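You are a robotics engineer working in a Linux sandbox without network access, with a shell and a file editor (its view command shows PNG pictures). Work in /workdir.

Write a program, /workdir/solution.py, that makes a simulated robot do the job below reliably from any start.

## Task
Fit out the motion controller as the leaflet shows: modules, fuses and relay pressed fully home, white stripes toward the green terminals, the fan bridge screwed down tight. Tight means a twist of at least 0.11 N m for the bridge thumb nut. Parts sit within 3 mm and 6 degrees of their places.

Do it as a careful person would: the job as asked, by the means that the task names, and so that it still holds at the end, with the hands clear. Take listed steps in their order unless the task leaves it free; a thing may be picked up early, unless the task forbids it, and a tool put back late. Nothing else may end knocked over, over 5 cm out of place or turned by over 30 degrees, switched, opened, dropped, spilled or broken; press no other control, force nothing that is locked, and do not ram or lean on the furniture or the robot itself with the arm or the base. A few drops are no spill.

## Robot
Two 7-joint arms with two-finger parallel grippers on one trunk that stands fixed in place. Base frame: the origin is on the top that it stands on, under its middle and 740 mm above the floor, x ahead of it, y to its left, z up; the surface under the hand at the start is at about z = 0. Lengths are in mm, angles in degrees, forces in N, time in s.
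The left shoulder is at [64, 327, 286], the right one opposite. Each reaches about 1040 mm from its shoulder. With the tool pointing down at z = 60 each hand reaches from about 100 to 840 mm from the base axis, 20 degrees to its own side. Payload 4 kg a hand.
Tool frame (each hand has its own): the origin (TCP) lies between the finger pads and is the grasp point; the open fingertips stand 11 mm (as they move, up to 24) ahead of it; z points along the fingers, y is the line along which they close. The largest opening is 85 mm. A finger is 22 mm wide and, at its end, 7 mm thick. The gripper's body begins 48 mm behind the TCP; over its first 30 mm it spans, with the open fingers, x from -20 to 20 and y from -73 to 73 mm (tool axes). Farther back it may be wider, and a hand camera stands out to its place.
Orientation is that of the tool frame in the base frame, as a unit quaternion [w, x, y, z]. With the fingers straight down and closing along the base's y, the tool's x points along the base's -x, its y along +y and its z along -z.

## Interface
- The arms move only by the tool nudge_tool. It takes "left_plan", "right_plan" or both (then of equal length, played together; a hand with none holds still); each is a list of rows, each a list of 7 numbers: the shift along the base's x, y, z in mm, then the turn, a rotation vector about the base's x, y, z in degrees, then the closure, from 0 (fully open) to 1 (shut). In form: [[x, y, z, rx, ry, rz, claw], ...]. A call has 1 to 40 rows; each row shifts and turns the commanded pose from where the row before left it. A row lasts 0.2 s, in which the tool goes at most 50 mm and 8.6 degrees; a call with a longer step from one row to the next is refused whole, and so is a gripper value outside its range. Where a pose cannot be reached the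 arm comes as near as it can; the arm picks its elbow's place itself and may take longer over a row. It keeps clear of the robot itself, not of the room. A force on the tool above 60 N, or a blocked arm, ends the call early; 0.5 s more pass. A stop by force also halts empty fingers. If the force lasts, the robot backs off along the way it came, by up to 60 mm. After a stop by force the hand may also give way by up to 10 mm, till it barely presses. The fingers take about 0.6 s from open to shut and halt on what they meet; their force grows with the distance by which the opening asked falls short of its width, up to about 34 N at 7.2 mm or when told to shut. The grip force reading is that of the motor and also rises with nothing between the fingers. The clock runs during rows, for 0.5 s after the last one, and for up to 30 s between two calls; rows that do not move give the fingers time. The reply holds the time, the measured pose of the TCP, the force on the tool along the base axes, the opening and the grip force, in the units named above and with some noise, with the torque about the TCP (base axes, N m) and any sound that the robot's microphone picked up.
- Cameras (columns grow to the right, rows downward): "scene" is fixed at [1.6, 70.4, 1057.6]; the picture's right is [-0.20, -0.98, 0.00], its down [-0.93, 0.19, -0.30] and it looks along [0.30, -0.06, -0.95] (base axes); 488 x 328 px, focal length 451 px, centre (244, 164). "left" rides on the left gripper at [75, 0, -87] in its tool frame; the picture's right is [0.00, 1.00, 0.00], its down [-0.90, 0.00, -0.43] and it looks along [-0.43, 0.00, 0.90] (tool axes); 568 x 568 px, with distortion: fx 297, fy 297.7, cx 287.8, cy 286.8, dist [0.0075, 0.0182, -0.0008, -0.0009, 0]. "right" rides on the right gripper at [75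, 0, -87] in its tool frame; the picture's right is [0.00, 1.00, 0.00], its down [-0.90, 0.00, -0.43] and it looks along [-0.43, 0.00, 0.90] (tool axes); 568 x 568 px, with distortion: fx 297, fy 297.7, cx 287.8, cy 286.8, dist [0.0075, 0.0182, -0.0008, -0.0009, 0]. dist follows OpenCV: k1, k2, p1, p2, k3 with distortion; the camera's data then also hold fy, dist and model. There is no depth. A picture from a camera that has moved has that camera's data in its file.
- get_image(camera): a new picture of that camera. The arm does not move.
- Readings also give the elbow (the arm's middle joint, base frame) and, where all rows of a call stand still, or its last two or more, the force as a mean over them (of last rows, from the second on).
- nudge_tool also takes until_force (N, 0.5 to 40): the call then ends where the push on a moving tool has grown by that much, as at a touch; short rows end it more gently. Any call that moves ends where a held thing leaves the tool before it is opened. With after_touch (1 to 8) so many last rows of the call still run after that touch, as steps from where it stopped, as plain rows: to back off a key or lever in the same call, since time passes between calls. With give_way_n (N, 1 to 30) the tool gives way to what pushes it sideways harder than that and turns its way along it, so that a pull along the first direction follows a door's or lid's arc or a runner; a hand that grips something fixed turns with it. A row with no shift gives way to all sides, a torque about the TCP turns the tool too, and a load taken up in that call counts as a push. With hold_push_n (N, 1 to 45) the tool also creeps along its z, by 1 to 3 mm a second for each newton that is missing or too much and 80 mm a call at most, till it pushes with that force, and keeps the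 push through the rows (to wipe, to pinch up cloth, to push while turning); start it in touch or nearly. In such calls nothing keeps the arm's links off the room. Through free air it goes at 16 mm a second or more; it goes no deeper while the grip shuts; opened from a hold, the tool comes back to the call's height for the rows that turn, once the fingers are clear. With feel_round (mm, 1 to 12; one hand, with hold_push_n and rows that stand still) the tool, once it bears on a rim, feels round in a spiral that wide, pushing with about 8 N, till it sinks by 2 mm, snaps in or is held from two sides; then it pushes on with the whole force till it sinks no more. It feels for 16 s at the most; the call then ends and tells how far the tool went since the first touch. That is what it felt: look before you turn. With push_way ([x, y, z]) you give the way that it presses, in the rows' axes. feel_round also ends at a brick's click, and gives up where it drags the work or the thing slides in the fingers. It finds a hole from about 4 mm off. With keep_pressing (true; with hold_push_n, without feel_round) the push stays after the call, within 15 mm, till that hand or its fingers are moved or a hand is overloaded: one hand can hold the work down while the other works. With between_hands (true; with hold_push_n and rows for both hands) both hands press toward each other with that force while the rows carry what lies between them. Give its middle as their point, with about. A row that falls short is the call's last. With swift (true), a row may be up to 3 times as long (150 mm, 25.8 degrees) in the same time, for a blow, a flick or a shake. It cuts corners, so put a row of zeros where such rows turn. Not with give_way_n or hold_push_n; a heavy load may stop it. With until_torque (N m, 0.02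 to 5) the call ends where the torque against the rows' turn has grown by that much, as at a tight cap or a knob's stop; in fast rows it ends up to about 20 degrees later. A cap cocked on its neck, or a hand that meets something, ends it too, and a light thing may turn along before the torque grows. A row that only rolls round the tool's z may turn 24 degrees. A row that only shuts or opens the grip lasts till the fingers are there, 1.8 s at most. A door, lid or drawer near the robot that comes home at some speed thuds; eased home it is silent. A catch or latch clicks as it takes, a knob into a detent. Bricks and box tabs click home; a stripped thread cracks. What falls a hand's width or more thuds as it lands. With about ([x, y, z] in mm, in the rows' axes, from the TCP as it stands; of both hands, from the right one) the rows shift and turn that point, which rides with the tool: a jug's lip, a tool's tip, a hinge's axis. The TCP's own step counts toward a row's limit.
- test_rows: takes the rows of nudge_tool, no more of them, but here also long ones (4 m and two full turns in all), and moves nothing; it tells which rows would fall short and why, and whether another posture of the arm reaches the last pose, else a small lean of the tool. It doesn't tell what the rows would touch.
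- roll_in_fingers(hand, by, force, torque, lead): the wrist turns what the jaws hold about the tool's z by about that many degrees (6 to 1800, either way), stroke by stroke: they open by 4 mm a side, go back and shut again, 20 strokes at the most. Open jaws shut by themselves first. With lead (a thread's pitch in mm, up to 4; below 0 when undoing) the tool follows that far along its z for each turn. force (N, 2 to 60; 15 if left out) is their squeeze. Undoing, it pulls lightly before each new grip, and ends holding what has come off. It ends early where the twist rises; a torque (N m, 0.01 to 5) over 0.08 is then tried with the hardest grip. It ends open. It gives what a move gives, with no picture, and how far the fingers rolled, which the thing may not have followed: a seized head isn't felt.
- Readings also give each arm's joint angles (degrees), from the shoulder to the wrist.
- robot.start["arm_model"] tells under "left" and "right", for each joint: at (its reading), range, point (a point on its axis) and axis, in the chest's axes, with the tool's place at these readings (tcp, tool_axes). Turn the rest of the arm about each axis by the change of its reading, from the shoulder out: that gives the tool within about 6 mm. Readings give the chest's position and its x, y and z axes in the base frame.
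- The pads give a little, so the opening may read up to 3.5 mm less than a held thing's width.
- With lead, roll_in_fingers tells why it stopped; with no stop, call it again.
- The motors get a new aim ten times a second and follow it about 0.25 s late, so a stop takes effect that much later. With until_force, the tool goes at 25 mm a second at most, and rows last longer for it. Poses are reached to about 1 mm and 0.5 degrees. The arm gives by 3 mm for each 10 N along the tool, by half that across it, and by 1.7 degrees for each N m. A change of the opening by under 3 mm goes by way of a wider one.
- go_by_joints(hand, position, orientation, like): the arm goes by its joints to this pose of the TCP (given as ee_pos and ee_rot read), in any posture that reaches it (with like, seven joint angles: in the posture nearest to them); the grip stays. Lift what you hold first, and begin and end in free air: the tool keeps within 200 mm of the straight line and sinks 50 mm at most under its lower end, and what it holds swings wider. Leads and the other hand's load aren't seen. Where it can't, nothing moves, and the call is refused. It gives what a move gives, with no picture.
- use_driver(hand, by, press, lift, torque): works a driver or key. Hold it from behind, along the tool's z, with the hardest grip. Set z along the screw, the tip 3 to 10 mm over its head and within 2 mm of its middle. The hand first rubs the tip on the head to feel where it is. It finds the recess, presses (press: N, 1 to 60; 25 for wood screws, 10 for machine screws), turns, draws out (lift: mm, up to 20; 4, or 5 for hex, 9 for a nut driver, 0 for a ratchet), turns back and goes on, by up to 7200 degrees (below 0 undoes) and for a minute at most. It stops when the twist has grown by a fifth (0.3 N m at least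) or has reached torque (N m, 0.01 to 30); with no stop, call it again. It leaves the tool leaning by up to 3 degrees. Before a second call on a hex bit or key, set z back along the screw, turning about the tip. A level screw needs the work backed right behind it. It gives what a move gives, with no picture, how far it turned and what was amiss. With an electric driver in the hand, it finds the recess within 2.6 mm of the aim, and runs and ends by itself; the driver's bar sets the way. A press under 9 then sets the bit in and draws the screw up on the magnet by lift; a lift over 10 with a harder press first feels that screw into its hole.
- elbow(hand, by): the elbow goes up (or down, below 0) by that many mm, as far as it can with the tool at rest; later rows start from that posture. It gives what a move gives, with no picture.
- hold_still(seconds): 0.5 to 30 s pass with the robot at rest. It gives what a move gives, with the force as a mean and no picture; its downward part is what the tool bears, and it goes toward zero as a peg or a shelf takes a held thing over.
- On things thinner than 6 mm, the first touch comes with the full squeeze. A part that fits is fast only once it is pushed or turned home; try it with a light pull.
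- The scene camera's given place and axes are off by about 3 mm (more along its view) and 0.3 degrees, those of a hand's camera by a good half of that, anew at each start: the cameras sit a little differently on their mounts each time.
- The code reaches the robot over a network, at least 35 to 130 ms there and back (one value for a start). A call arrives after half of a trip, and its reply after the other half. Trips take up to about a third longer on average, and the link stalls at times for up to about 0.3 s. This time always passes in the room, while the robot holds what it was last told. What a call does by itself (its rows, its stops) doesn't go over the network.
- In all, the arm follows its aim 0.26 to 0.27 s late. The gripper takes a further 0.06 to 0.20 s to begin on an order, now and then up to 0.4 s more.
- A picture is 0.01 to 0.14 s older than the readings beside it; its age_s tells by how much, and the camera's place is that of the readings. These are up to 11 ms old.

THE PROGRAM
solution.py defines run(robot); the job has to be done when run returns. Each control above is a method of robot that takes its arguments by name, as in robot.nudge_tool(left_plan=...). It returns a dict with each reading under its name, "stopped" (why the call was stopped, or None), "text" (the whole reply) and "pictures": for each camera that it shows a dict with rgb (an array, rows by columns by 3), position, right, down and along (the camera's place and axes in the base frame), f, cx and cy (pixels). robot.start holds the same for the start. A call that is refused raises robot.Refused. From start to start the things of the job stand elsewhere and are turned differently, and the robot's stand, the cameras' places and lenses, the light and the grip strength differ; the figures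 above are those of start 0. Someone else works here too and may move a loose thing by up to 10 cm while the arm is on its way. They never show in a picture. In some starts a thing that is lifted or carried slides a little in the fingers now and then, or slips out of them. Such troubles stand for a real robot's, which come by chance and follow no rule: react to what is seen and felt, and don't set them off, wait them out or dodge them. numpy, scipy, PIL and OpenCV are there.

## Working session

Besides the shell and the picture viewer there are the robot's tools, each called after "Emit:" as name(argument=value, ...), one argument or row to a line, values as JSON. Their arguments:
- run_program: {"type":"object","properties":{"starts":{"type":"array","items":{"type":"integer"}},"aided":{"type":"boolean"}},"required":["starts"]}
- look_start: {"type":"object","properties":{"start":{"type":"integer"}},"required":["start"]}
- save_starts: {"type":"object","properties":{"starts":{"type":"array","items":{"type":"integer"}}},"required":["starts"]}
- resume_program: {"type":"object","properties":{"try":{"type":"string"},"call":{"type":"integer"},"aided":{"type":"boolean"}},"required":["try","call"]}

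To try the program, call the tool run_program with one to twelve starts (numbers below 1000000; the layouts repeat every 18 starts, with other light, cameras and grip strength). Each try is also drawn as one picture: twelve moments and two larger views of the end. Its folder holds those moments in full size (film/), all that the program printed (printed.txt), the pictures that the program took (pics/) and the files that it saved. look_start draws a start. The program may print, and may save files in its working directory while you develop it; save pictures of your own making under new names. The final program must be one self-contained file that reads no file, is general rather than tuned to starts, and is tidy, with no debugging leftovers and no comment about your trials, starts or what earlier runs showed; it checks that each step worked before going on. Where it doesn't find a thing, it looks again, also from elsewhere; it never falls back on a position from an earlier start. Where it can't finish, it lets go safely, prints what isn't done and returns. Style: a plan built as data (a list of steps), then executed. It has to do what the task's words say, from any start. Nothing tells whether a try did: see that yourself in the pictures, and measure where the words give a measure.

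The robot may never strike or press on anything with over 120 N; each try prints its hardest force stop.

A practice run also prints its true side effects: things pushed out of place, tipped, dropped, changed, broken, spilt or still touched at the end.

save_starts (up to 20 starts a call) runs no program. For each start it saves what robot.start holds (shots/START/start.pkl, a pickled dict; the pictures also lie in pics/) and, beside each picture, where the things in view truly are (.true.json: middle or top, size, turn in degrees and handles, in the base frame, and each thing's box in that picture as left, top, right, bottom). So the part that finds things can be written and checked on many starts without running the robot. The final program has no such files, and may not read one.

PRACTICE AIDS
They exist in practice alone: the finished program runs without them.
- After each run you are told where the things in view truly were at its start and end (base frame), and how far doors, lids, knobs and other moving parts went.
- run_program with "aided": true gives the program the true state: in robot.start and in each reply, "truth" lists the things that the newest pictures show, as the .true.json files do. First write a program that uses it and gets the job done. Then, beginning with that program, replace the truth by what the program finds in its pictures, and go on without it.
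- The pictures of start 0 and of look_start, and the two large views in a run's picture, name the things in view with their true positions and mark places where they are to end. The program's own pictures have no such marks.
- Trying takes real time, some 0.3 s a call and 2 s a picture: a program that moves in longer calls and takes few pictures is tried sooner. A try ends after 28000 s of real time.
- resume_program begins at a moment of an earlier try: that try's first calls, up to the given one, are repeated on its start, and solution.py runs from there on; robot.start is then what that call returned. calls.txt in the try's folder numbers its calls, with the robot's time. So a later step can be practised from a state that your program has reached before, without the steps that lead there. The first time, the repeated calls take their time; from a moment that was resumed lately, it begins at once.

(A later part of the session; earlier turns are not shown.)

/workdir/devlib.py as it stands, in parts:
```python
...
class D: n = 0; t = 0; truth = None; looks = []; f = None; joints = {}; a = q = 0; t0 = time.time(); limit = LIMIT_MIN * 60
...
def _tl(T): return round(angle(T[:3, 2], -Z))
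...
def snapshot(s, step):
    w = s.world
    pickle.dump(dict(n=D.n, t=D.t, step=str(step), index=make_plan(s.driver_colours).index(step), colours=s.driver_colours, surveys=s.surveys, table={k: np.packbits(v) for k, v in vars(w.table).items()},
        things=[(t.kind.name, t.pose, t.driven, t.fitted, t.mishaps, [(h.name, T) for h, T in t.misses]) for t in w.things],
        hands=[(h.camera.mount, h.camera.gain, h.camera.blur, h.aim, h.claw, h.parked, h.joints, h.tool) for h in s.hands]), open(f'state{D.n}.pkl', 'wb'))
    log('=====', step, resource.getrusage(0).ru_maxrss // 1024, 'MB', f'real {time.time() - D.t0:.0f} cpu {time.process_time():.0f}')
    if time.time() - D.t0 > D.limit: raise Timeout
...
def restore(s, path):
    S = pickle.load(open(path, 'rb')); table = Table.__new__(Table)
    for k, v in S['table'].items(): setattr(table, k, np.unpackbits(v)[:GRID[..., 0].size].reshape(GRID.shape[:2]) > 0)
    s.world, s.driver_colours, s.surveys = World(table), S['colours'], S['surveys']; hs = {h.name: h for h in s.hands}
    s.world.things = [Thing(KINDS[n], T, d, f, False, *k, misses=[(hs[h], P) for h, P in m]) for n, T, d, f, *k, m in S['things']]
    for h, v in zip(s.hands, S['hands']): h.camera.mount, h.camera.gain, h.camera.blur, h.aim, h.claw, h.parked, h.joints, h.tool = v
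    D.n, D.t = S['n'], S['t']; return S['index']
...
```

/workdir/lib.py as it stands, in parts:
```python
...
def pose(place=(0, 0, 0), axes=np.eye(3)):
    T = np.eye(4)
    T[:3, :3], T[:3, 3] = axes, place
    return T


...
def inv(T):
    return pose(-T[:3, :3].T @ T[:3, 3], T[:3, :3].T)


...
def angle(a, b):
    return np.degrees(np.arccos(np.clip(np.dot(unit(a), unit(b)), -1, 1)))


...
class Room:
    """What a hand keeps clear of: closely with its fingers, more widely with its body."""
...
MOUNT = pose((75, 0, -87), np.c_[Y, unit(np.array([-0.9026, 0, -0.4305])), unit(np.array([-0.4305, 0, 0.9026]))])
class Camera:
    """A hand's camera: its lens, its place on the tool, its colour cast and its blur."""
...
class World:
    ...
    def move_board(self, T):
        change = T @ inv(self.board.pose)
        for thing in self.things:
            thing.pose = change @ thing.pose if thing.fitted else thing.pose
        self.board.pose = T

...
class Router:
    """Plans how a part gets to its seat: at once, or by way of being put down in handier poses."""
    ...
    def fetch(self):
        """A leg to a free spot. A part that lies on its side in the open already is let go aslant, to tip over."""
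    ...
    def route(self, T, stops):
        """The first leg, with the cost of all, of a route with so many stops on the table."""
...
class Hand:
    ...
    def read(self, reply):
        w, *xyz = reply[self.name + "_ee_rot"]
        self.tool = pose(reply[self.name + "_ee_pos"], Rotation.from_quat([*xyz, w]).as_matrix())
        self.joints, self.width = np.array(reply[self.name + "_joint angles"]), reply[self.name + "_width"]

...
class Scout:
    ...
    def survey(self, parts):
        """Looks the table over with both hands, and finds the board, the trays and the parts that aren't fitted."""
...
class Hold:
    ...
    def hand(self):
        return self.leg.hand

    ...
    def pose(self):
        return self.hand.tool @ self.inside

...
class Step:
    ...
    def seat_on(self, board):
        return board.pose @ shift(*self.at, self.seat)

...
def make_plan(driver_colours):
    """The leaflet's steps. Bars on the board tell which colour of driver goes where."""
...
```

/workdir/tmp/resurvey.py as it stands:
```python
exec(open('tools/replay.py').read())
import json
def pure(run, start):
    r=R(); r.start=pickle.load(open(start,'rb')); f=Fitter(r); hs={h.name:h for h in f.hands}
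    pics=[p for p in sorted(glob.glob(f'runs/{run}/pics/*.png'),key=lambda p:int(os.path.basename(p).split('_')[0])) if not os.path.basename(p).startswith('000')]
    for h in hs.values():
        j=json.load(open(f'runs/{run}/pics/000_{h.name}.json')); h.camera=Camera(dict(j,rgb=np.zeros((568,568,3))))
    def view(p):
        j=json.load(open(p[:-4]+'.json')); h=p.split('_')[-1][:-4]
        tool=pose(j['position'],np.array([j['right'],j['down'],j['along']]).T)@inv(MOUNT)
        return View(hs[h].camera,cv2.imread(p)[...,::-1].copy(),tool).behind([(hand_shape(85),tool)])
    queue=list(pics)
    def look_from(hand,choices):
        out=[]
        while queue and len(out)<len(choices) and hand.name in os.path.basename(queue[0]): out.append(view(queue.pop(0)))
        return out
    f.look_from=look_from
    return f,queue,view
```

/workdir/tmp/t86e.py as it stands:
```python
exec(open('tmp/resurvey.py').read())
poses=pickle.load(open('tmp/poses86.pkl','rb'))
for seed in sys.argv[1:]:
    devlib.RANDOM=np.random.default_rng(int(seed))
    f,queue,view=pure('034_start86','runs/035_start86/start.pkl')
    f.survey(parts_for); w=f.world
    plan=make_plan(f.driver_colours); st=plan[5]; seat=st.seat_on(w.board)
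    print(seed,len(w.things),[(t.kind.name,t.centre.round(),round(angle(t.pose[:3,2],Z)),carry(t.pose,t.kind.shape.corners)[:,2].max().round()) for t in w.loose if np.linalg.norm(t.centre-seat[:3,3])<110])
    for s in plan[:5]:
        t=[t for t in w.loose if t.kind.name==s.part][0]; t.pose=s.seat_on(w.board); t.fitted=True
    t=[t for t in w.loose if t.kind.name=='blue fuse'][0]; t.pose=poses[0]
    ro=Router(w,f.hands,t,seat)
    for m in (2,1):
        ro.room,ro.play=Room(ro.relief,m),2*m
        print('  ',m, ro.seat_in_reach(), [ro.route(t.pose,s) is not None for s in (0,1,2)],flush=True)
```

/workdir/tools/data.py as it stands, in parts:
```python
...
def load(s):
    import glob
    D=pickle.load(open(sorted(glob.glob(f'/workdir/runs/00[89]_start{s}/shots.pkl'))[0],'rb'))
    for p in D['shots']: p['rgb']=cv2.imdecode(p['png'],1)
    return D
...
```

View /workdir/tmp/m.png

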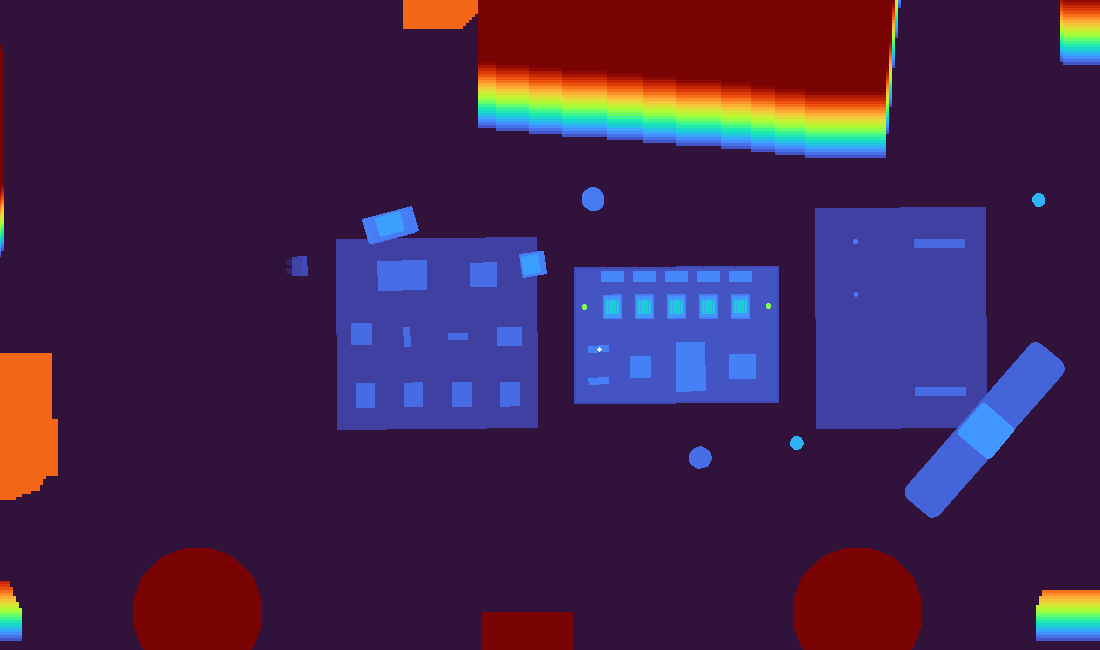

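```bash
cd /workdir; cat > tmp/w86.py <<'E'
exec(open('tmp/resurvey.py').read())
poses=pickle.load(open('tmp/poses86.pkl','rb'))
f,queue,view=pure('034_start86','runs/035_start86/start.pkl')
if os.path.exists('tmp/state86.pkl'): restore(f,'tmp/state86.pkl')
else:
    f.survey(parts_for); os.chdir('tmp'); devlib.D.n=86; snapshot(f,make_plan(f.driver_colours)[5]); os.chdir('..')
w=f.world
plan=make_plan(f.driver_colours); st=plan[5]
w.move_board(pickle.load(open('runs/035_start86/state156.pkl','rb'))['things'][0][1])
seat=st.seat_on(w.board)
for s in plan[:5]:
    t=[t for t in w.loose if t.kind.name==s.part][0]; t.pose=s.seat_on(w.board); t.fitted=True
t=[t for t in w.loose if t.kind.name=='blue fuse'][0]
def show(g): return None if g is None else (g.hand.name, g.last, g.routed, round(g.cost), round(g.whole_cost), devlib._tl(g.start@g.grasp), devlib._tl(g.target@g.grasp), g.target[:3,3].round(), yawof(g.target), round(angle(g.target[:3,2],Z)))
def yawof(T): return round(np.degrees(np.arctan2(T[1,2],T[0,2])))
E
cat > tmp/t86f.py <<'E'
exec(open('tmp/w86.py').read())
for T in poses:
    t.pose=T; print(T[:3,3].round(),yawof(T))
    ro=Router(w,f.hands,t,seat); print('  spots',np.array(ro.spots)[:,:2].tolist())
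    for m in (2,1):
        ro.room,ro.play=Room(ro.relief,m),2*m
        for s in (0,1,2): print('   ',m,s,show(ro.route(t.pose,s)))
    print('    fetch',show(ro.fetch())); t.fetched=True
E
OMP_NUM_THREADS=1 python3 tmp/t86f.py
```

```text
[186. -45.   2.] 3
  spots [[282.0, 294.0], [345.0, 327.0], [282.0, 366.0], [420.0, 342.0], [399.0, -594.0], [396.0, 408.0]]
    2 0 None
    2 1 ('right', False, True, 91, 93, 7, 7, array([277., 303.,   2.]), -60, 87)
    2 2 ('right', False, True, 114, 116, 7, 7, array([273., 299.,   2.]), -30, 87)
    1 0 None
    1 1 ('right', False, True, 90, 93, 7, 7, array([273., 299.,   2.]), -30, 87)
    1 2 ('right', False, True, 112, 115, 7, 7, array([273., 299.,   2.]), -30, 87)
    fetch ('left', False, False, 95, 98, 0, 0, array([413., 334.,   2.]), 48, 87)
[272. 291.   2.] 0
  spots [[282.0, 294.0], [345.0, 327.0], [285.0, 366.0], [414.0, 345.0], [402.0, 414.0], [480.0, 321.0]]
    2 0 ('left', True, True, 73, 89, 57, 30, array([324., -72.,  14.]), 92, 0)
    2 1 ('right', False, True, 91, 92, 7, 7, array([273., 299.,   2.]), -30, 87)
    2 2 ('right', False, True, 112, 112, 7, 7, array([272., 294.,   2.]), 0, 87)
    1 0 ('left', True, True, 71, 87, 57, 30, array([324., -72.,  14.]), 92, 0)
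    1 1 ('right', False, True, 90, 91, 7, 7, array([273., 299.,   2.]), -30, 87)
    1 2 ('right', False, True, 111, 111, 7, 7, array([272., 294.,   2.]), 0, 87)
    fetch ('right', False, False, 125, 129, 0, 40, array([392., 414.,  18.]), -1, 88)
[403. 345.   2.] 7
  spots [[414.0, 345.0], [345.0, 327.0], [282.0, 294.0], [402.0, 414.0], [285.0, 366.0], [480.0, 321.0]]
    2 0 None
    2 1 ('left', False, True, 90, 92, 7, 7, array([409., 354.,   2.]), -60, 87)
    2 2 ('left', False, True, 112, 112, 7, 7, array([404., 345.,   2.]), 0, 87)
    1 0 None
    1 1 ('left', False, True, 90, 92, 7, 7, array([409., 354.,   2.]), -60, 87)
    1 2 ('left', False, True, 111, 112, 7, 7, array([404., 345.,   2.]), 0, 87)
    fetch ('left', False, False, 101, 104, 0, 40, array([335., 326.,  17.]), 3, 83)
[273. 362.   2.] 13
  spots [[291.0, 294.0], [282.0, 366.0], [348.0, 336.0], [420.0, 342.0], [396.0, 408.0], [465.0, 396.0]]
    2 0 ('left', True, True, 67, 81, 67, 20, array([324., -72.,  14.]), 92, 0)
    2 1 ('left', False, True, 97, 99, 17, 17, array([286., 303.,   2.]), -60, 87)
    2 2 ('left', False, True, 122, 122, 17, 17, array([281., 294.,   2.]), 0, 87)
    1 0 ('left', True, True, 67, 81, 67, 20, array([324., -72.,  14.]), 92, 0)
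    1 1 ('left', False, True, 94, 96, 17, 17, array([286., 303.,   2.]), -60, 87)
    1 2 ('left', False, True, 119, 119, 17, 17, array([281., 294.,   2.]), 0, 87)
    fetch ('left', False, False, 129, 132, 15, 42, array([293., 284.,  18.]), 102, 89)
[289. 276.   2.] 102
  spots [[288.0, 294.0], [351.0, 330.0], [288.0, 366.0], [420.0, 342.0], [396.0, 408.0], [465.0, 396.0]]
    2 0 None
    2 1 ('right', False, True, 88, 93, 3, 3, array([283., 303.,   2.]), -60, 87)
    2 2 ('right', False, True, 110, 110, 3, 3, array([293., 285.,   2.]), 120, 87)
    1 0 None
    1 1 ('right', False, True, 87, 93, 3, 3, array([283., 303.,   2.]), -60, 87)
    1 2 ('right', False, True, 109, 110, 3, 3, array([293., 285.,   2.]), 120, 87)
    fetch ('right', False, False, 104, 113, 0, 40, array([361., 333.,  17.]), -166, 86)
[358. 330.   2.] 151
  spots [[348.0, 330.0], [285.0, 294.0], [417.0, 345.0], [285.0, 366.0], [402.0, 414.0], [483.0, 318.0]]
    2 0 None
    2 1 ('left', False, True, 89, 91, 13, 13, array([353., 339.,   2.]), -120, 87)
    2 2 ('left', False, True, 114, 114, 13, 13, array([358., 330.,   2.]), 180, 87)
    1 0 None
    1 1 ('left', False, True, 83, 85, 13, 13, array([353., 339.,   2.]), -120, 87)
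    1 2 ('left', False, True, 108, 108, 13, 13, array([358., 330.,   2.]), 180, 87)
    fetch ('left', False, False, 96, 117, 0, 40, array([295., 297.,  18.]), -162, 88)
[403. 402.   2.] 96
  spots [[396.0, 354.0], [333.0, 318.0], [408.0, 423.0], [288.0, 372.0], [267.0, 294.0], [462.0, 378.0]]
    2 0 None
    2 1 ('left', False, True, 87, 90, 3, 3, array([401., 363.,   2.]), -120, 87)
    2 2 ('left', False, True, 104, 106, 3, 3, array([405., 349.,   2.]), 150, 87)
    1 0 None
    1 1 ('left', False, True, 87, 90, 3, 3, array([401., 363.,   2.]), -120, 87)
    1 2 ('left', False, True, 104, 105, 3, 3, array([405., 349.,   2.]), 150, 87)
    fetch ('left', False, False, 106, 107, 0, 40, array([281., 365.,  17.]), 48, 84)
```

```bash
cd /workdir; sed -i "s/@inv(MOUNT)\$/@inv(MOUNT)@shift(*devlib.RANDOM.normal(0,0.08,3)*JIT)@turn(devlib.RANDOM.normal(0,0.05,3)*JIT+1e-9)/; s/^import json/import json\nJIT=float(os.environ.get('JIT',0))/" tmp/resurvey.py; grep -n JIT tmp/resurvey.py | cut -c1-80
export JIT=1; (OMP_NUM_THREADS=1 python3 tmp/t86e.py 1 2 3 4 > tmp/o1.txt 2>&1 &) ; OMP_NUM_THREADS=1 python3 tmp/t86e.py 5 6 7 8; sleep 5; cat tmp/o1.txt; sed -n 183,324p src/e_finding.py
```

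```text
3:JIT=float(os.environ.get('JIT',0))
11:        tool=pose(j['position'],np.array([j['right'],j['down'],j['along']]).T
5 18 [('relay', array([309., -25.,  14.]), 92, np.float64(28.0)), ('radio', array([410.,  -4.,  13.]), 15, np.float64(25.0))]
   2 True [False, True, True]
   1 True [False, True, True]
6 18 [('relay', array([309., -30.,  19.]), 165, np.float64(36.0)), ('radio', array([408.,  -7.,  17.]), 13, np.float64(28.0))]
   2 True [False, True, True]
   1 True [False, True, True]
7 18 [('relay', array([308., -27.,  16.]), 97, np.float64(30.0)), ('radio', array([408.,  -5.,  15.]), 17, np.float64(26.0))]
   2 True [False, True, True]
   1 True [False, True, True]
8 18 [('relay', array([309., -28.,  15.]), 81, np.float64(30.0)), ('radio', array([408.,  -7.,  17.]), 23, np.float64(29.0))]
   2 True [False, True, True]
   1 True [False, True, True]
1 18 [('relay', array([308., -29.,  20.]), 155, np.float64(37.0)), ('radio', array([406.,  -9.,  19.]), 13, np.float64(31.0))]
   2 True [False, True, True]
   1 True [False, True, True]
2 18 [('relay', array([309., -24.,  14.]), 96, np.float64(27.0)), ('radio', array([408.,  -8.,  17.]), 14, np.float64(29.0))]
   2 True [False, True, True]
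   1 True [False, True, True]
3 18 [('relay', array([306., -27.,  14.]), 85, np.float64(28.0)), ('radio', array([406.,  -8.,  18.]), 17, np.float64(30.0))]
   2 True [False, True, True]
   1 True [False, True, True]
4 18 [('relay', array([308., -29.,  17.]), 171, np.float64(34.0)), ('radio', array([408.,  -5.,  15.]), 15, np.float64(27.0))]
   2 True [False, True, True]
   1 True [False, True, True]
def judge(evidences, kind, T):
    score, area = sum(evidence.score(kind, T[None, :3, :3], carry(T, [kind.shape.centre]))
                      for evidence in evidences)[:, 0]
    stray = np.median([evidence.stray(kind, T) for evidence in evidences])
    quality = score / (area + 10) - 2.5 * stray
    return Match(kind, T, quality, area / len(evidences))


def search(evidences, kind, place, floor, tries, keep):
    """Climbs from many random poses near a place to the few different ones with the most evidence."""
    shape, random = kind.shape, np.random.default_rng(0)
    rests = random.choice([np.eye(4)] + kind.rests, tries)[:, :3, :3]
    axes = Rotation.from_rotvec(random.uniform(-np.pi, np.pi, (tries, 1)) * Z).as_matrix() @ rests
    if shape.radius < 50:
        axes[:tries // 4] = Rotation.random(tries // 4, random_state=0).as_matrix()
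    hull = shape.corners[ConvexHull(shape.corners).vertices] - shape.centre
    centres = place + random.normal(0, shape.radius / 7, (tries, 3))
    centres[:, 2] = floor * random.integers(2, size=tries) - np.min(axes[:, 2] @ hull.T, 1)
    centres[::3, 2] = centres[::3, 2] if kind.flat else np.maximum(centres[::3, 2], place[2])
    scores = sum(evidence.score(kind, axes, centres)[0] for evidence in evidences)
    scale = np.repeat((1.5 + shape.radius / 10, 0.25 - shape.radius / 1000), 3)
    for stage, stride in enumerate((1, 0.8, 0.6, 0.4, 0.25, 0.15, 0.08)):
        for _ in range(2 + 2 * stage):
            steps = random.normal(0, stride, (len(axes), 6)) * scale
            steps *= (1, 1, 0, 0, 0, 1) if kind.flat else random.random(steps.shape) < 0.55
            new_axes, new_centres = Rotation.from_rotvec(steps[:, 3:]).as_matrix() @ axes, centres + steps[:, :3]
            new_centres[:, 2] = np.maximum(new_centres[:, 2], -np.min(new_axes[:, 2] @ hull.T, 1))
            new_scores = sum(evidence.score(kind, new_axes, new_centres)[0] for evidence in evidences)
            better = new_scores > scores
            axes[better], centres[better], scores[better] = new_axes[better], new_centres[better], new_scores[better]
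        order = np.argsort(-scores)
        axes, centres, scores = axes[order], centres[order], scores[order]
        repeats = np.tril(turns_between(kind, axes, axes) < 25, -1).sum(1)
        order = np.sort(np.argsort(np.arange(len(axes)) + len(axes) * 0.15 * repeats)[:max(len(axes) // 2, 16)])
        axes, centres, scores = axes[order], centres[order], scores[order]
    fresh = ~np.tril(turns_between(kind, axes, axes) < 25, -1).any(1)
    return [pose(centre - R @ shape.centre, R) for R, centre in zip(axes[fresh][:keep], centres[fresh])]


def turns_between(kind, first, second):
    """The angles between two sets of axes, but for turns in which the kind looks alike."""
    if kind.symmetry == ROUND:
        cosines = first[:, :, 2] @ second[:, :, 2].T
    else:
        twins = [(second @ T[:3, :3]).reshape(-1, 9) for T in kind.twins(np.eye(4))]
        cosines = (np.max([first.reshape(-1, 9) @ twin.T for twin in twins], 0) - 1) / 2
    return np.degrees(np.arccos(np.clip(cosines, -1, 1)))


def taken(place, known):
    """Whether the middle of a known part is there."""
    return any(shape.radius < 50 and np.linalg.norm(carry(T, shape.centre) - place) < 7 for shape, T in known)


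def find(views, wanted, known, chance_for):
    """The best matches that don't overlap, for a list of kinds in which a kind may come more than once."""
    fields, matches, found = paint_maps(views, list({kind.paint for kind in wanted}), known), [], []
    for kind in dict.fromkeys(wanted):
        rivals = sum(other.paint in (kind.paint, {"blue": "navy", "navy": "blue"}.get(kind.paint)) for other in wanted)
        chance = chance_for(kind)
        for place in peaks(fields[kind.paint] * chance, kind, rivals + (2 if kind.shape.radius > 50 else 5)):
            evidences = evidence_round(views, kind, place + 12 * Z, known)
            if evidences:
                match = judge(evidences, kind, search(evidences, kind, place, 8, 160, 1)[0])
                matches.append(replace(match, quality=match.quality * chance[cell_of(match.centre)]))
    for match in sorted(matches, key=lambda match: -match.score * abs(match.quality)):
        apart = all(np.linalg.norm((match.centre - other.centre)[:2])
                    > 0.7 * min(match.kind.shape.radius, other.kind.shape.radius) for other in found)
        lacking = sum(other.kind is match.kind for other in found) < wanted.count(match.kind)
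        if apart and lacking and not taken(match.centre, known) and match.quality > 0.25:
            found.append(match)
    return found


def mismatches(views, shape, poses):
    """How badly each of the poses explains the views, as a share of the least."""
    errors = np.zeros(len(poses))
    for view in views:
        window = view.window(np.vstack([carry(T, shape.corners) for T in poses]), 7)
        sketches = [Sketch(view, shape, T, 0.5, window) for T in poses] if window else []
        if sketches and all(sketch.window for sketch in sketches):
            inside = np.max([sketch.inside for sketch in sketches], 0)
            free = np.min([sketch.free for sketch in sketches], 0)
            behind = fill_in(sketches[0].image, (inside < 0.03) * free)
            sizes = [np.sum(sketch.colour(behind, strict=True) ** 2, 2) for sketch in sketches]
            errors += [np.sum(np.log1p(size / 0.06 ** 2) * free * (inside >= 0.03)) for size in sizes]
    return (errors + 1) / (errors.min() + 1)


def agreement(views, shapes, T):
    """How well the edges of the drawn shapes agree with those in the views, from 0 to 1."""
    sums = np.zeros(3)
    for sketch in (Sketch(view, shape, T, 0.8) for view in views for shape in shapes):
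        if sketch.window:
            sketch.colour(strict=True)
            mask = (sketch.free * (sketch.inside > 0.05))[..., None]
            seen, drawn = (np.dstack(np.gradient(np.sqrt(np.abs(image)), axis=(0, 1))) * mask
                           for image in (sketch.image, sketch.drawn))
            sums += np.sum(seen * drawn), np.sum(seen ** 2), np.sum(drawn ** 2)
    return sums[0] / (np.sqrt(sums[1] * sums[2]) + 1e-3)


def present(evidences, kind, T):
    """Whether the thing is seen at that pose: by its colours or, where it gleams or mirrors, by its edges."""
    quality = judge(evidences, kind, T).quality
    return quality > 0.9 or agreement([evidence.view for evidence in evidences], [kind.shape], T) > 0.7 - 0.15 * quality


def glitter(views, T):
    """The mean fine contrast in the views where a relay's blades would be, leaving out the edges of its case."""
    total = np.zeros(2)
    for sketch in (Sketch(view, RELAY, T, 0) for view in views):
        case = sketch.window and Sketch(sketch.view, RELAY_CASE, T, 0.8, sketch.window)
        if case and case.window:
            plain = np.maximum(case.cover.max(2), 1 - case.inside) > 0.95
            blades = sketch.cover[..., sketch.paints == PAINT_NAMES.index("metal")].sum(2) * sketch.free * plain
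            grey = np.log(sketch.image.mean(2) + 0.05)
            total += np.sum(blades * np.abs(smooth(grey, 0.8) - smooth(grey, 1.8))), blades.sum()
    return total[0] / (total[1] + 20)


def facing(views, kind, T):
    """Of the turns that leave the body's outline as it is, the one whose stripe, print and blades fit the views."""
    poses = [T @ turn(Z, degrees) for degrees in range(0, 360 // kind.symmetry, 180)]
    if kind.shape is RELAY:
        poses = [T @ turned_about(np.eye(4), RELAY_CASE.centre, way)
                 for way in Rotation.create_group("O").as_rotvec(degrees=True)]
        poses = [other for other in poses
                 if abs(carry(other, RELAY.corners)[:, 2].min() - carry(T, RELAY.corners)[:, 2].min()) < 1.5]
        T = poses[np.argmin(mismatches(views, RELAY, poses) - [4 * glitter(views, other) for other in poses])]
        poses = [T @ turn(Z, degrees) for degrees in range(0, 360, 90)]
    return poses[np.argmin(mismatches(views, kind.shape, poses))]


def locate_flat(views, kind, T, known):
    """The exact pose of a tray or the board, from a rough one."""
    views = [evidence.view.behind(known)
             for evidence in evidence_round(views, kind, carry(T, kind.shape.centre), [], 4)]
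    T = refine(views, [kind.shape], kind.settled(T, 0), FLAT, softens=(6, 5, 5, 4, 4, 3, 3, 2))
    return refine(views, [kind.shape], facing(views, kind, T), FLAT, softens=(2, 1.5, 1, 0.6))
```

```bash
cd /workdir; cat runs/034_start80/printed.txt; awk '{printf "%s:%s:%s ", $1, $2, substr($4,1,3)}' runs/034_start80/calls.txt | tr ' ' '\n' | grep -c get; ls runs/034_start80/pics | grep png | tr '\n' ' '; echo; cat runs/034_start78/printed.txt | uniq -c
```

```text
Fitted: red driver (axis 1 socket)
Fitted: purple driver (axis 2 socket)
Fitted: red driver (axis 3 socket)
Fitted: purple driver (axis 4 socket)
Fitted: purple driver (axis 5 socket)
Fitted: blue fuse (15 A socket)
Fitted: yellow fuse (20 A socket)
Fitted: relay (relay socket)
Fitted: radio (radio socket)
processor (processor socket): it is not seen to be home
Fitted: processor (processor socket)
spacer (first stud): it is not seen to be home
Fitted: spacer (first stud)
Fitted: spacer (second stud)
Fitted: fan bridge (both studs)
Fitted: thumb nut (first stud)
Fitted: thumb nut (second stud)
The controller is fitted out.
140
000_left.png 000_right.png 000_scene.png 008_left.png 012_left.png 017_left.png 022_left.png 026_left.png 032_left.png 041_right.png 045_right.png 050_right.png 055_right.png 059_right.png 064_right.png 070_right.png 075_right.png 079_right.png 085_right.png 094_left.png 098_left.png 103_left.png 108_left.png 113_left.png 118_left.png 122_left.png 127_left.png 139_left.png 147_left.png 152_left.png 156_left.png 160_left.png 165_left.png 177_left.png 185_left.png 189_left.png 193_left.png 197_left.png 202_left.png 221_left.png 225_left.png 230_left.png 232_left.png 251_left.png 256_left.png 260_left.png 266_left.png 277_left.png 285_left.png 289_left.png 293_left.png 298_left.png 302_left.png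 314_left.png 321_left.png 325_left.png 329_left.png 334_left.png 341_right.png 354_right.png 361_right.png 366_right.png 370_right.png 374_right.png 378_right.png 397_right.png 401_right.png 405_right.png 408_right.png 419_right.png 426_right.png 431_right.png 435_right.png 437_right.png 439_right.png 458_right.png 462_right.png 466_right.png 472_left.png 483_left.png 492_left.png 496_left.png 500_left.png 504_left.png 511_right.png 523_right.png 530_right.png 534_right.png 538_right.png 542_right.png 547_right.png 558_right.png 565_right.png 569_right.png 573_right.png 577_right.png 582_right.png 612_right.png 621_right.png 625_right.png 629_right.png 633_right.png 637_right.png 641_right.png 645_right.png 649_right.png 660_right.png 668_right.png 672_right.png 676_right.png 680_right.png 684_right.png 688_right.png 692_right.png 697_right.png 707_right.png 715_right.png 719_right.png 723_right.png 729_right.png 733_right.png 751_right.png 755_right.png 759_right.png 763_right.png 775_right.png 783_right.png 787_right.png 791_right.png 795_right.png 800_right.png 818_right.png 822_right.png 826_right.png 830_right.png 841_right.png 852_right.png 856_right.png 860_right.png 864_right.png 868_right.png 879_right.png 890_right.png 
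      1 Fitted: red driver (axis 1 socket)
      1 Fitted: purple driver (axis 2 socket)
      1 Fitted: red driver (axis 3 socket)
      1 Fitted: purple driver (axis 4 socket)
      1 Fitted: purple driver (axis 5 socket)
      1 Fitted: blue fuse (15 A socket)
      1 yellow fuse (20 A socket): it is stuck in its holder, and the other hand can't get at the tray
      1 Fitted: yellow fuse (20 A socket)
      1 Fitted: relay (relay socket)
      1 Fitted: radio (radio socket)
      1 Fitted: processor (processor socket)
      1 spacer (first stud): it is not seen to be home
      1 Fitted: spacer (first stud)
      1 Fitted: spacer (second stud)
      1 Fitted: fan bridge (both studs)
      1 Fitted: thumb nut (first stud)
      1 thumb nut (second stud): the board is not where it was
      1 Fitted: thumb nut (second stud)
     18 fan bridge (both studs): it is not to be seen
      1 Not done: fan bridge (both studs)
```

```bash
cd /workdir; python3 - <<'E'
s=open('tmp/resurvey.py').read()
s=s.replace("h.camera=Camera(dict(j,rgb=np.zeros((568,568,3))))","h.camera=Camera(dict(j,rgb=np.zeros((568,568,3)))); h.given=inv(h.tool)@pose(j['position'],np.array([j['right'],j['down'],j['along']]).T)")
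s=s.replace("@inv(MOUNT)","@inv(hs[h].given)")
open('tmp/resurvey.py','w').write(s)
E
export JIT=0.5; (OMP_NUM_THREADS=1 python3 tmp/t86e.py 1 2 > tmp/o1.txt 2>&1 &) ; OMP_NUM_THREADS=1 python3 tmp/t86e.py 5 6; sleep 5; cat tmp/o1.txt; sed -n 1,100p src/h_hands.py
```

```text
5 18 [('relay', array([310., -25.,  13.]), 92, np.float64(25.0)), ('radio', array([408.,  -6.,  15.]), 15, np.float64(27.0))]
   2 True [False, True, True]
   1 True [False, True, True]
6 18 [('relay', array([310., -26.,  14.]), 80, np.float64(29.0)), ('radio', array([407.,  -8.,  17.]), 14, np.float64(28.0))]
   2 True [False, True, True]
   1 True [False, True, True]
1 18 [('relay', array([308., -30.,  18.]), 168, np.float64(35.0)), ('radio', array([407.,  -7.,  15.]), 16, np.float64(28.0))]
   2 True [False, True, True]
   1 True [False, True, True]
2 18 [('relay', array([309., -26.,  13.]), 88, np.float64(27.0)), ('radio', array([407.,  -7.,  17.]), 15, np.float64(29.0))]
   2 True [False, True, True]
   1 True [False, True, True]


# ---------------------------------------------------------------- the hands

STILL, MOST_ROWS = [0.0] * 6, 40
RANDOM = np.random.default_rng(0)


def upright_at(place):
    """Courses that end at a place with the fingers down."""
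    return [(0, [shift(*place) @ turn(Z, yaw) @ DOWN]) for yaw in range(0, 360, 30)]


class Hand:
    """One arm with its gripper and camera: its latest readings and its moves."""

    def __init__(self, robot, name):
        self.robot, self.name, self.side = robot, name, 1 if name == "left" else -1
        self.arm = Arm(robot.start["arm_model"][name], robot.start["chest position"])
        self.camera = Camera(robot.start["pictures"][name])
        self.claw, self.parked, self.stopped, self.sounds = 0.0, False, None, set()
        self.park = np.array([200, 600 * self.side, 390])
        self.read(robot.start)
        self.aim = self.tool

    def read(self, reply):
        w, *xyz = reply[self.name + "_ee_rot"]
        self.tool = pose(reply[self.name + "_ee_pos"], Rotation.from_quat([*xyz, w]).as_matrix())
        self.joints, self.width = np.array(reply[self.name + "_joint angles"]), reply[self.name + "_width"]

    def call(self, control, aim=None, may_stop=False, **arguments):
        """Gives an order after which the tool is to be at aim, or wherever it comes to. Returns the reply."""
        try:
            reply = control(**{name: value for name, value in arguments.items() if value is not None})
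        except self.robot.Refused as refusal:
            raise Refused(refusal) from refusal
        self.read(reply)
        self.stopped = reply["stopped"]
        self.sounds |= {sound for sound in ("snap", "pop") if sound in reply["text"]}
        self.aim = self.tool if self.stopped or aim is None else aim
        if self.stopped and "left the tool" in self.stopped:
            raise Failed("it slipped out of the fingers")
        if self.stopped and not may_stop:
            raise Failed(self.stopped)
        return reply

    def plan(self, rows):
        return {self.name + "_plan": [[*map(float, row), self.claw] for row in rows]}

    def nudge(self, rows, aim=None, **options):
        self.call(self.robot.nudge_tool, aim, any(options.values()), **self.plan(rows), **options)

    def rows_through(self, poses, step, twist=8.4):
        """Rows that take the tool straight from pose to pose, none of them longer than the step and the twist."""
        rows = []
        for start, end in zip([self.aim, *poses], poses):
            row = np.r_[end[:3, 3] - start[:3, 3], rotvec(end[:3, :3] @ start[:3, :3].T)]
            count = int(max(np.linalg.norm(row[:3]) / step, np.linalg.norm(row[3:]) / twist)) + 1
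            rows += [row / count] * count
        return rows

    def move(self, *poses, step=48, touch=None):
        """Goes straight through the poses, by so much a row. With touch, it ends where it meets that force."""
        rows = self.rows_through(poses, step)
        for first in range(0, len(rows), MOST_ROWS - 1):
            self.nudge(rows[first:first + MOST_ROWS - 1] + [STILL], poses[-1], until_force=touch)
            if self.stopped:
                break

    def in_reach(self, poses):
        """Whether the robot could take the tool straight through the poses."""
        try:
            return "fall short" not in self.robot.test_rows(**self.plan(self.rows_through(poses, 2000, 180)))["text"]
        except self.robot.Refused:
            return False

    def set_opening(self, opening):
        """Takes effect with the next rows."""
        self.claw = float(np.clip(1 - opening / FULL_OPENING, 0, 1))

    def grip(self, opening):
        self.set_opening(opening)
        self.nudge([STILL], self.aim)

    def push_down(self, force, rows=7, **options):
        self.nudge([STILL] * rows, hold_push_n=force, push_way=[0, 0, -1], **options)

    def weigh(self):
        return -self.call(self.robot.hold_still, self.aim, seconds=2.5)[self.name + "_mean force"][2]

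    def roll(self, degrees, lead, torque):
        """Screws what the fingers hold onward and leaves them open. Tells how far, and whether the torque came."""
        reply = self.call(self.robot.roll_in_fingers, may_stop=True,
                          hand=self.name, by=degrees, lead=lead, force=15, torque=torque)
        self.set_opening(self.width)
        return abs(reply["fingers rolled"]), "torque asked for" in reply["text"]

    def look(self):
        rgb = self.robot.get_image(camera=self.name)["pictures"][self.name]["rgb"]
        return View(self.camera, rgb, self.tool).behind([(hand_shape(self.width), self.tool)])
```

```bash
cd /workdir; python3 - <<'E'
import cv2, numpy as np, glob
ims=[]
for n in (649,660,668,672,676,680):
    im=cv2.imread(glob.glob(f'runs/034_start80/pics/{n}_*.png')[0]); cv2.putText(im,str(n),(5,20),0,0.6,(0,255,255),2); ims.append(im)
cv2.imwrite('tmp/m.png',np.vstack([np.hstack(ims[:3]),np.hstack(ims[3:])]))
E
```

```text
(no output)
```

View /workdir/tmp/m.png

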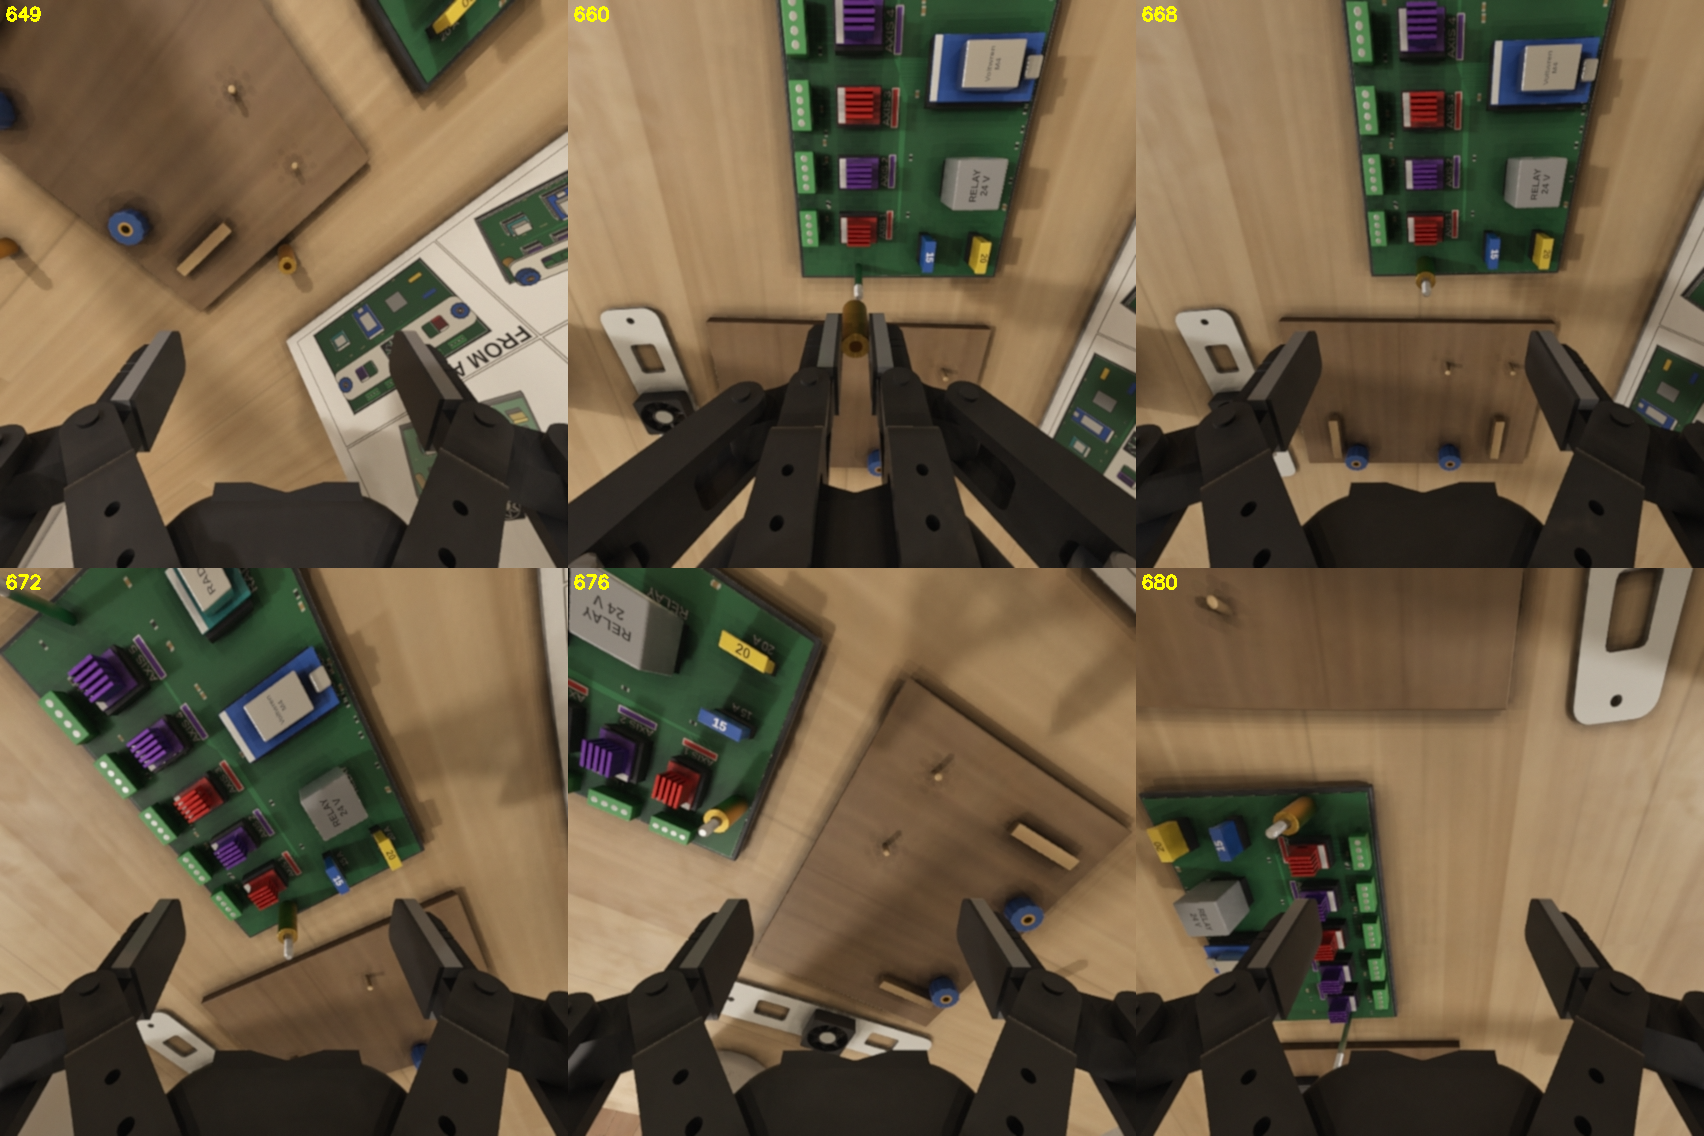

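```bash
cd /workdir; python3 - <<'E'
import cv2, numpy as np, glob
ims=[]
for n in (582,612,621,625,629,633):
    im=cv2.imread(glob.glob(f'runs/034_start80/pics/{n}_*.png')[0]); im=cv2.resize(im[130:470,60:508],None,fx=1.4,fy=1.4,interpolation=cv2.INTER_CUBIC); im=np.uint8(255*(im/255)**0.65); cv2.putText(im,str(n),(5,20),0,0.6,(0,255,255),2); ims.append(im)
cv2.imwrite('tmp/m.png',np.vstack([np.hstack(ims[:3]),np.hstack(ims[3:])]))
E
awk '$4=="get_image"{k++} k>=91 && k<=95 {print}' runs/034_start80/calls.txt | tr '\n' ';'; echo; for r in runs/030_start*; do grep -E "seen (processor|radio|relay|.* driver|.* fuse)" $r/log.txt | grep -v -E "\-?0\. +\-?0\. +\-?0\. +\-?[0-9.]+ ?\]" | awk -F'[][]' '{split($2,a," "); printf "%s ", a[3]}'; echo; done; grep -A40 "===== processor" runs/030_start62/log.txt | tail -5; grep -B12 -A3 "seen processor" runs/030_start62/log.txt | tail -16 | cut -c1-220
```

```text
522 836.7 s get_image;523 837.0 s test_rows;524 839.0 s nudge_tool;525 839.9 s go_by_joints;526 840.0 s get_image;527 840.3 s test_rows;528 843.1 s nudge_tool;529 843.9 s go_by_joints;530 844.0 s get_image;531 846.8 s test_rows;532 852.6 s nudge_tool;533 853.5 s go_by_joints;534 853.5 s get_image;535 855.0 s nudge_tool;536 856.2 s nudge_tool;537 858.8 s nudge_tool;538 859.8 s nudge_tool;539 861.0 s nudge_tool;540 864.1 s hold_still;541 865.6 s nudge_tool;542 868.7 s test_rows;543 872.7 s nudge_tool;544 873.6 s go_by_joints;545 875.2 s nudge_tool;546 882.8 s nudge_tool;547 885.5 s nudge_tool;548 893.5 s nudge_tool;549 896.5 s hold_still;550 904.5 s nudge_tool;551 907.6 s hold_still;552 910.8 s nudge_tool;553 912.2 s nudge_tool;554 912.5 s test_rows;555 916.5 s nudge_tool;556 917.5 s go_by_joints;557 918.7 s nudge_tool;558 921.8 s hold_still;559 923.0 s nudge_tool;560 923.1 s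 test_rows;561 928.7 s nudge_tool;562 930.5 s nudge_tool;563 930.6 s get_image;564 933.4 s nudge_tool;565 935.1 s nudge_tool;566 943.6 s nudge_tool;567 945.1 s nudge_tool;568 946.7 s nudge_tool;569 948.5 s nudge_tool;570 949.9 s nudge_tool;
-0.1 -0.2 0.3 0.5 -0.8 -0.1 0.2 -0.8 0. 1.3 
0.4 1. 1.4 0.2 -0.2 0.1 0.6 -0.1 -0.4 1.3 
-0.4 0.3 0.4 -0.2 -0.9 -0.2 0. -0.5 -0.1 1.2 
-0. 1. 0.8 0.7 0.3 0. 0. 0.2 0.4 0.2 
0.3 -0.5 -0.5 -0.6 -0.3 -0.1 0.1 -0.7 0.3 1.3 
-0.1 0.7 0.5 -0.2 0.4 0.1 -0.3 -0.6 -0.3 -0.1 
0.7 0. 0.6 0.9 0.2 0.2 -0. -0.1 0. 1.2 
-0.2 1.1 1.3 0.1 -0.2 0.3 -0. -0.4 0.3 -0.3 
0.4 0.9 1. 0.2 0.2 0.4 0.4 -0.3 0.1 -0.2 
0.2 0.6 0.3 -0.1 -0.6 0.1 0.3 -0.5 -0.3 0.4 
0. -0.1 -0.1 -0.3 -0.2 0.2 -0.1 -0.7 -0.3 0.4 
0.2 0.7 0.4 1.1 -0.2 0.2 0. -0.4 -0. 1. 
 581    975    . nudge l  [200.9 599.3 371.5] F [-0.3  0.1  0.7] w 85.2  
 582    976    . go_by l  [199.9 599.9 389.8] F [-0.4 -0.4 -0.3] w 85.2  1s
 582    976 glide True False [0.2 0.3] [ 27.4 -16.2  70.7  94.3  15.4  91.   72.7]
 583    977    . nudge r {'until_force': 5} [352.   50.3  72.6] F [-0.3 -0.1 -0.7] w 16.9  
 584    980    . weigh -0.09 -0.28
 588    989    . nudge r {'until_force': 5} [ 410.6 -131.4   69.1] F [-0.4  1.3  0.4] w 16.9  
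 589    989 in hand [-0.3 -0.1 -0.1 -0.1  0.4  0.1] [ 410.9 -131.4   43.1] T0 yaw92 | err [-0.1 -0.4  1.1] true T2 yaw92.0
 589    989 board [-0.6 -0.2  0. ] a0.80
 590    991    . nudge r  [ 409.1 -131.3   61. ] F [-0.3  1.  -0.5] w 16.9  
 591    992    . nudge r {'until_force': 12} [ 410.2 -130.8   51.6] F [ 0.1 -0.1 -4.5] w 16.9 ['heard: snap', 'stopped in row 6 (right hand): the force on the tool changed by as muc'] 
 591    992 lowered [-0.2 -1.2  1.8]
 592    994    . nudge r {'hold_push_n': 14} [ 410.  -130.7   50.9] F [-3.2 -1.6 13.6] w 16.9  
 592    994 release [-0.3 -0.4  1. ]
 593    995    . nudge r  [ 410.  -130.7   51. ] F [0.7 0.2 0. ] w 24.7  
 594    997    . nudge r  [ 409.2 -130.9  109.1] F [-1.  -0.4  0.3] w 24.7  
 595    999    . nudge r  [ 409.2 -130.9  108.9] F [-1.1 -0.2  1.2] w 85.2  
 596    999 board [-0.2 -0.1 -0. ] a0.88
 596    999 seen processor [ 0.1 -0.1  1.3  0.4 -0.   0.2] q2.0 a0.00
 596    999 ===== spacer (first stud) 241 MB real 976 cpu 106
 598   1002    . nudge r  [ 445.8 -338.4   74.6] F [0.5 0.1 0.7] w 85.2  
 599   1003    . go_by r  [ 446.2 -336.7   80.3] F [0.1 0.3 0.7] w 85.2  1sgrep: warning: stray \ before -
grep: warning: stray \ before -
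grep: warning: stray \ before -
grep: warning: stray \ before -
grep: warning: stray \ before -
grep: warning: stray \ before -
grep: warning: stray \ before -
grep: warning: stray \ before -
grep: warning: stray \ before -
grep: warning: stray \ before -
grep: warning: stray \ before -
grep: warning: stray \ before -
grep: warning: stray \ before -
grep: warning: stray \ before -
grep: warning: stray \ before -
grep: warning: stray \ before -
grep: warning: stray \ before -
grep: warning: stray \ before -
grep: warning: stray \ before -
grep: warning: stray \ before -
grep: warning: stray \ before -
grep: warning: stray \ before -
grep: warning: stray \ before -
grep: warning: stray \ before -
grep: warning: stray \ before -
grep: warning: stray \ before -
grep: warning: stray \ before -
grep: warning: stray \ before -
grep: warning: stray \ before -
grep: warning: stray \ before -
grep: warning: stray \ before -
grep: warning: stray \ before -
grep: warning: stray \ before -
grep: warning: stray \ before -
grep: warning: stray \ before -
grep: warning: stray \ before -
```

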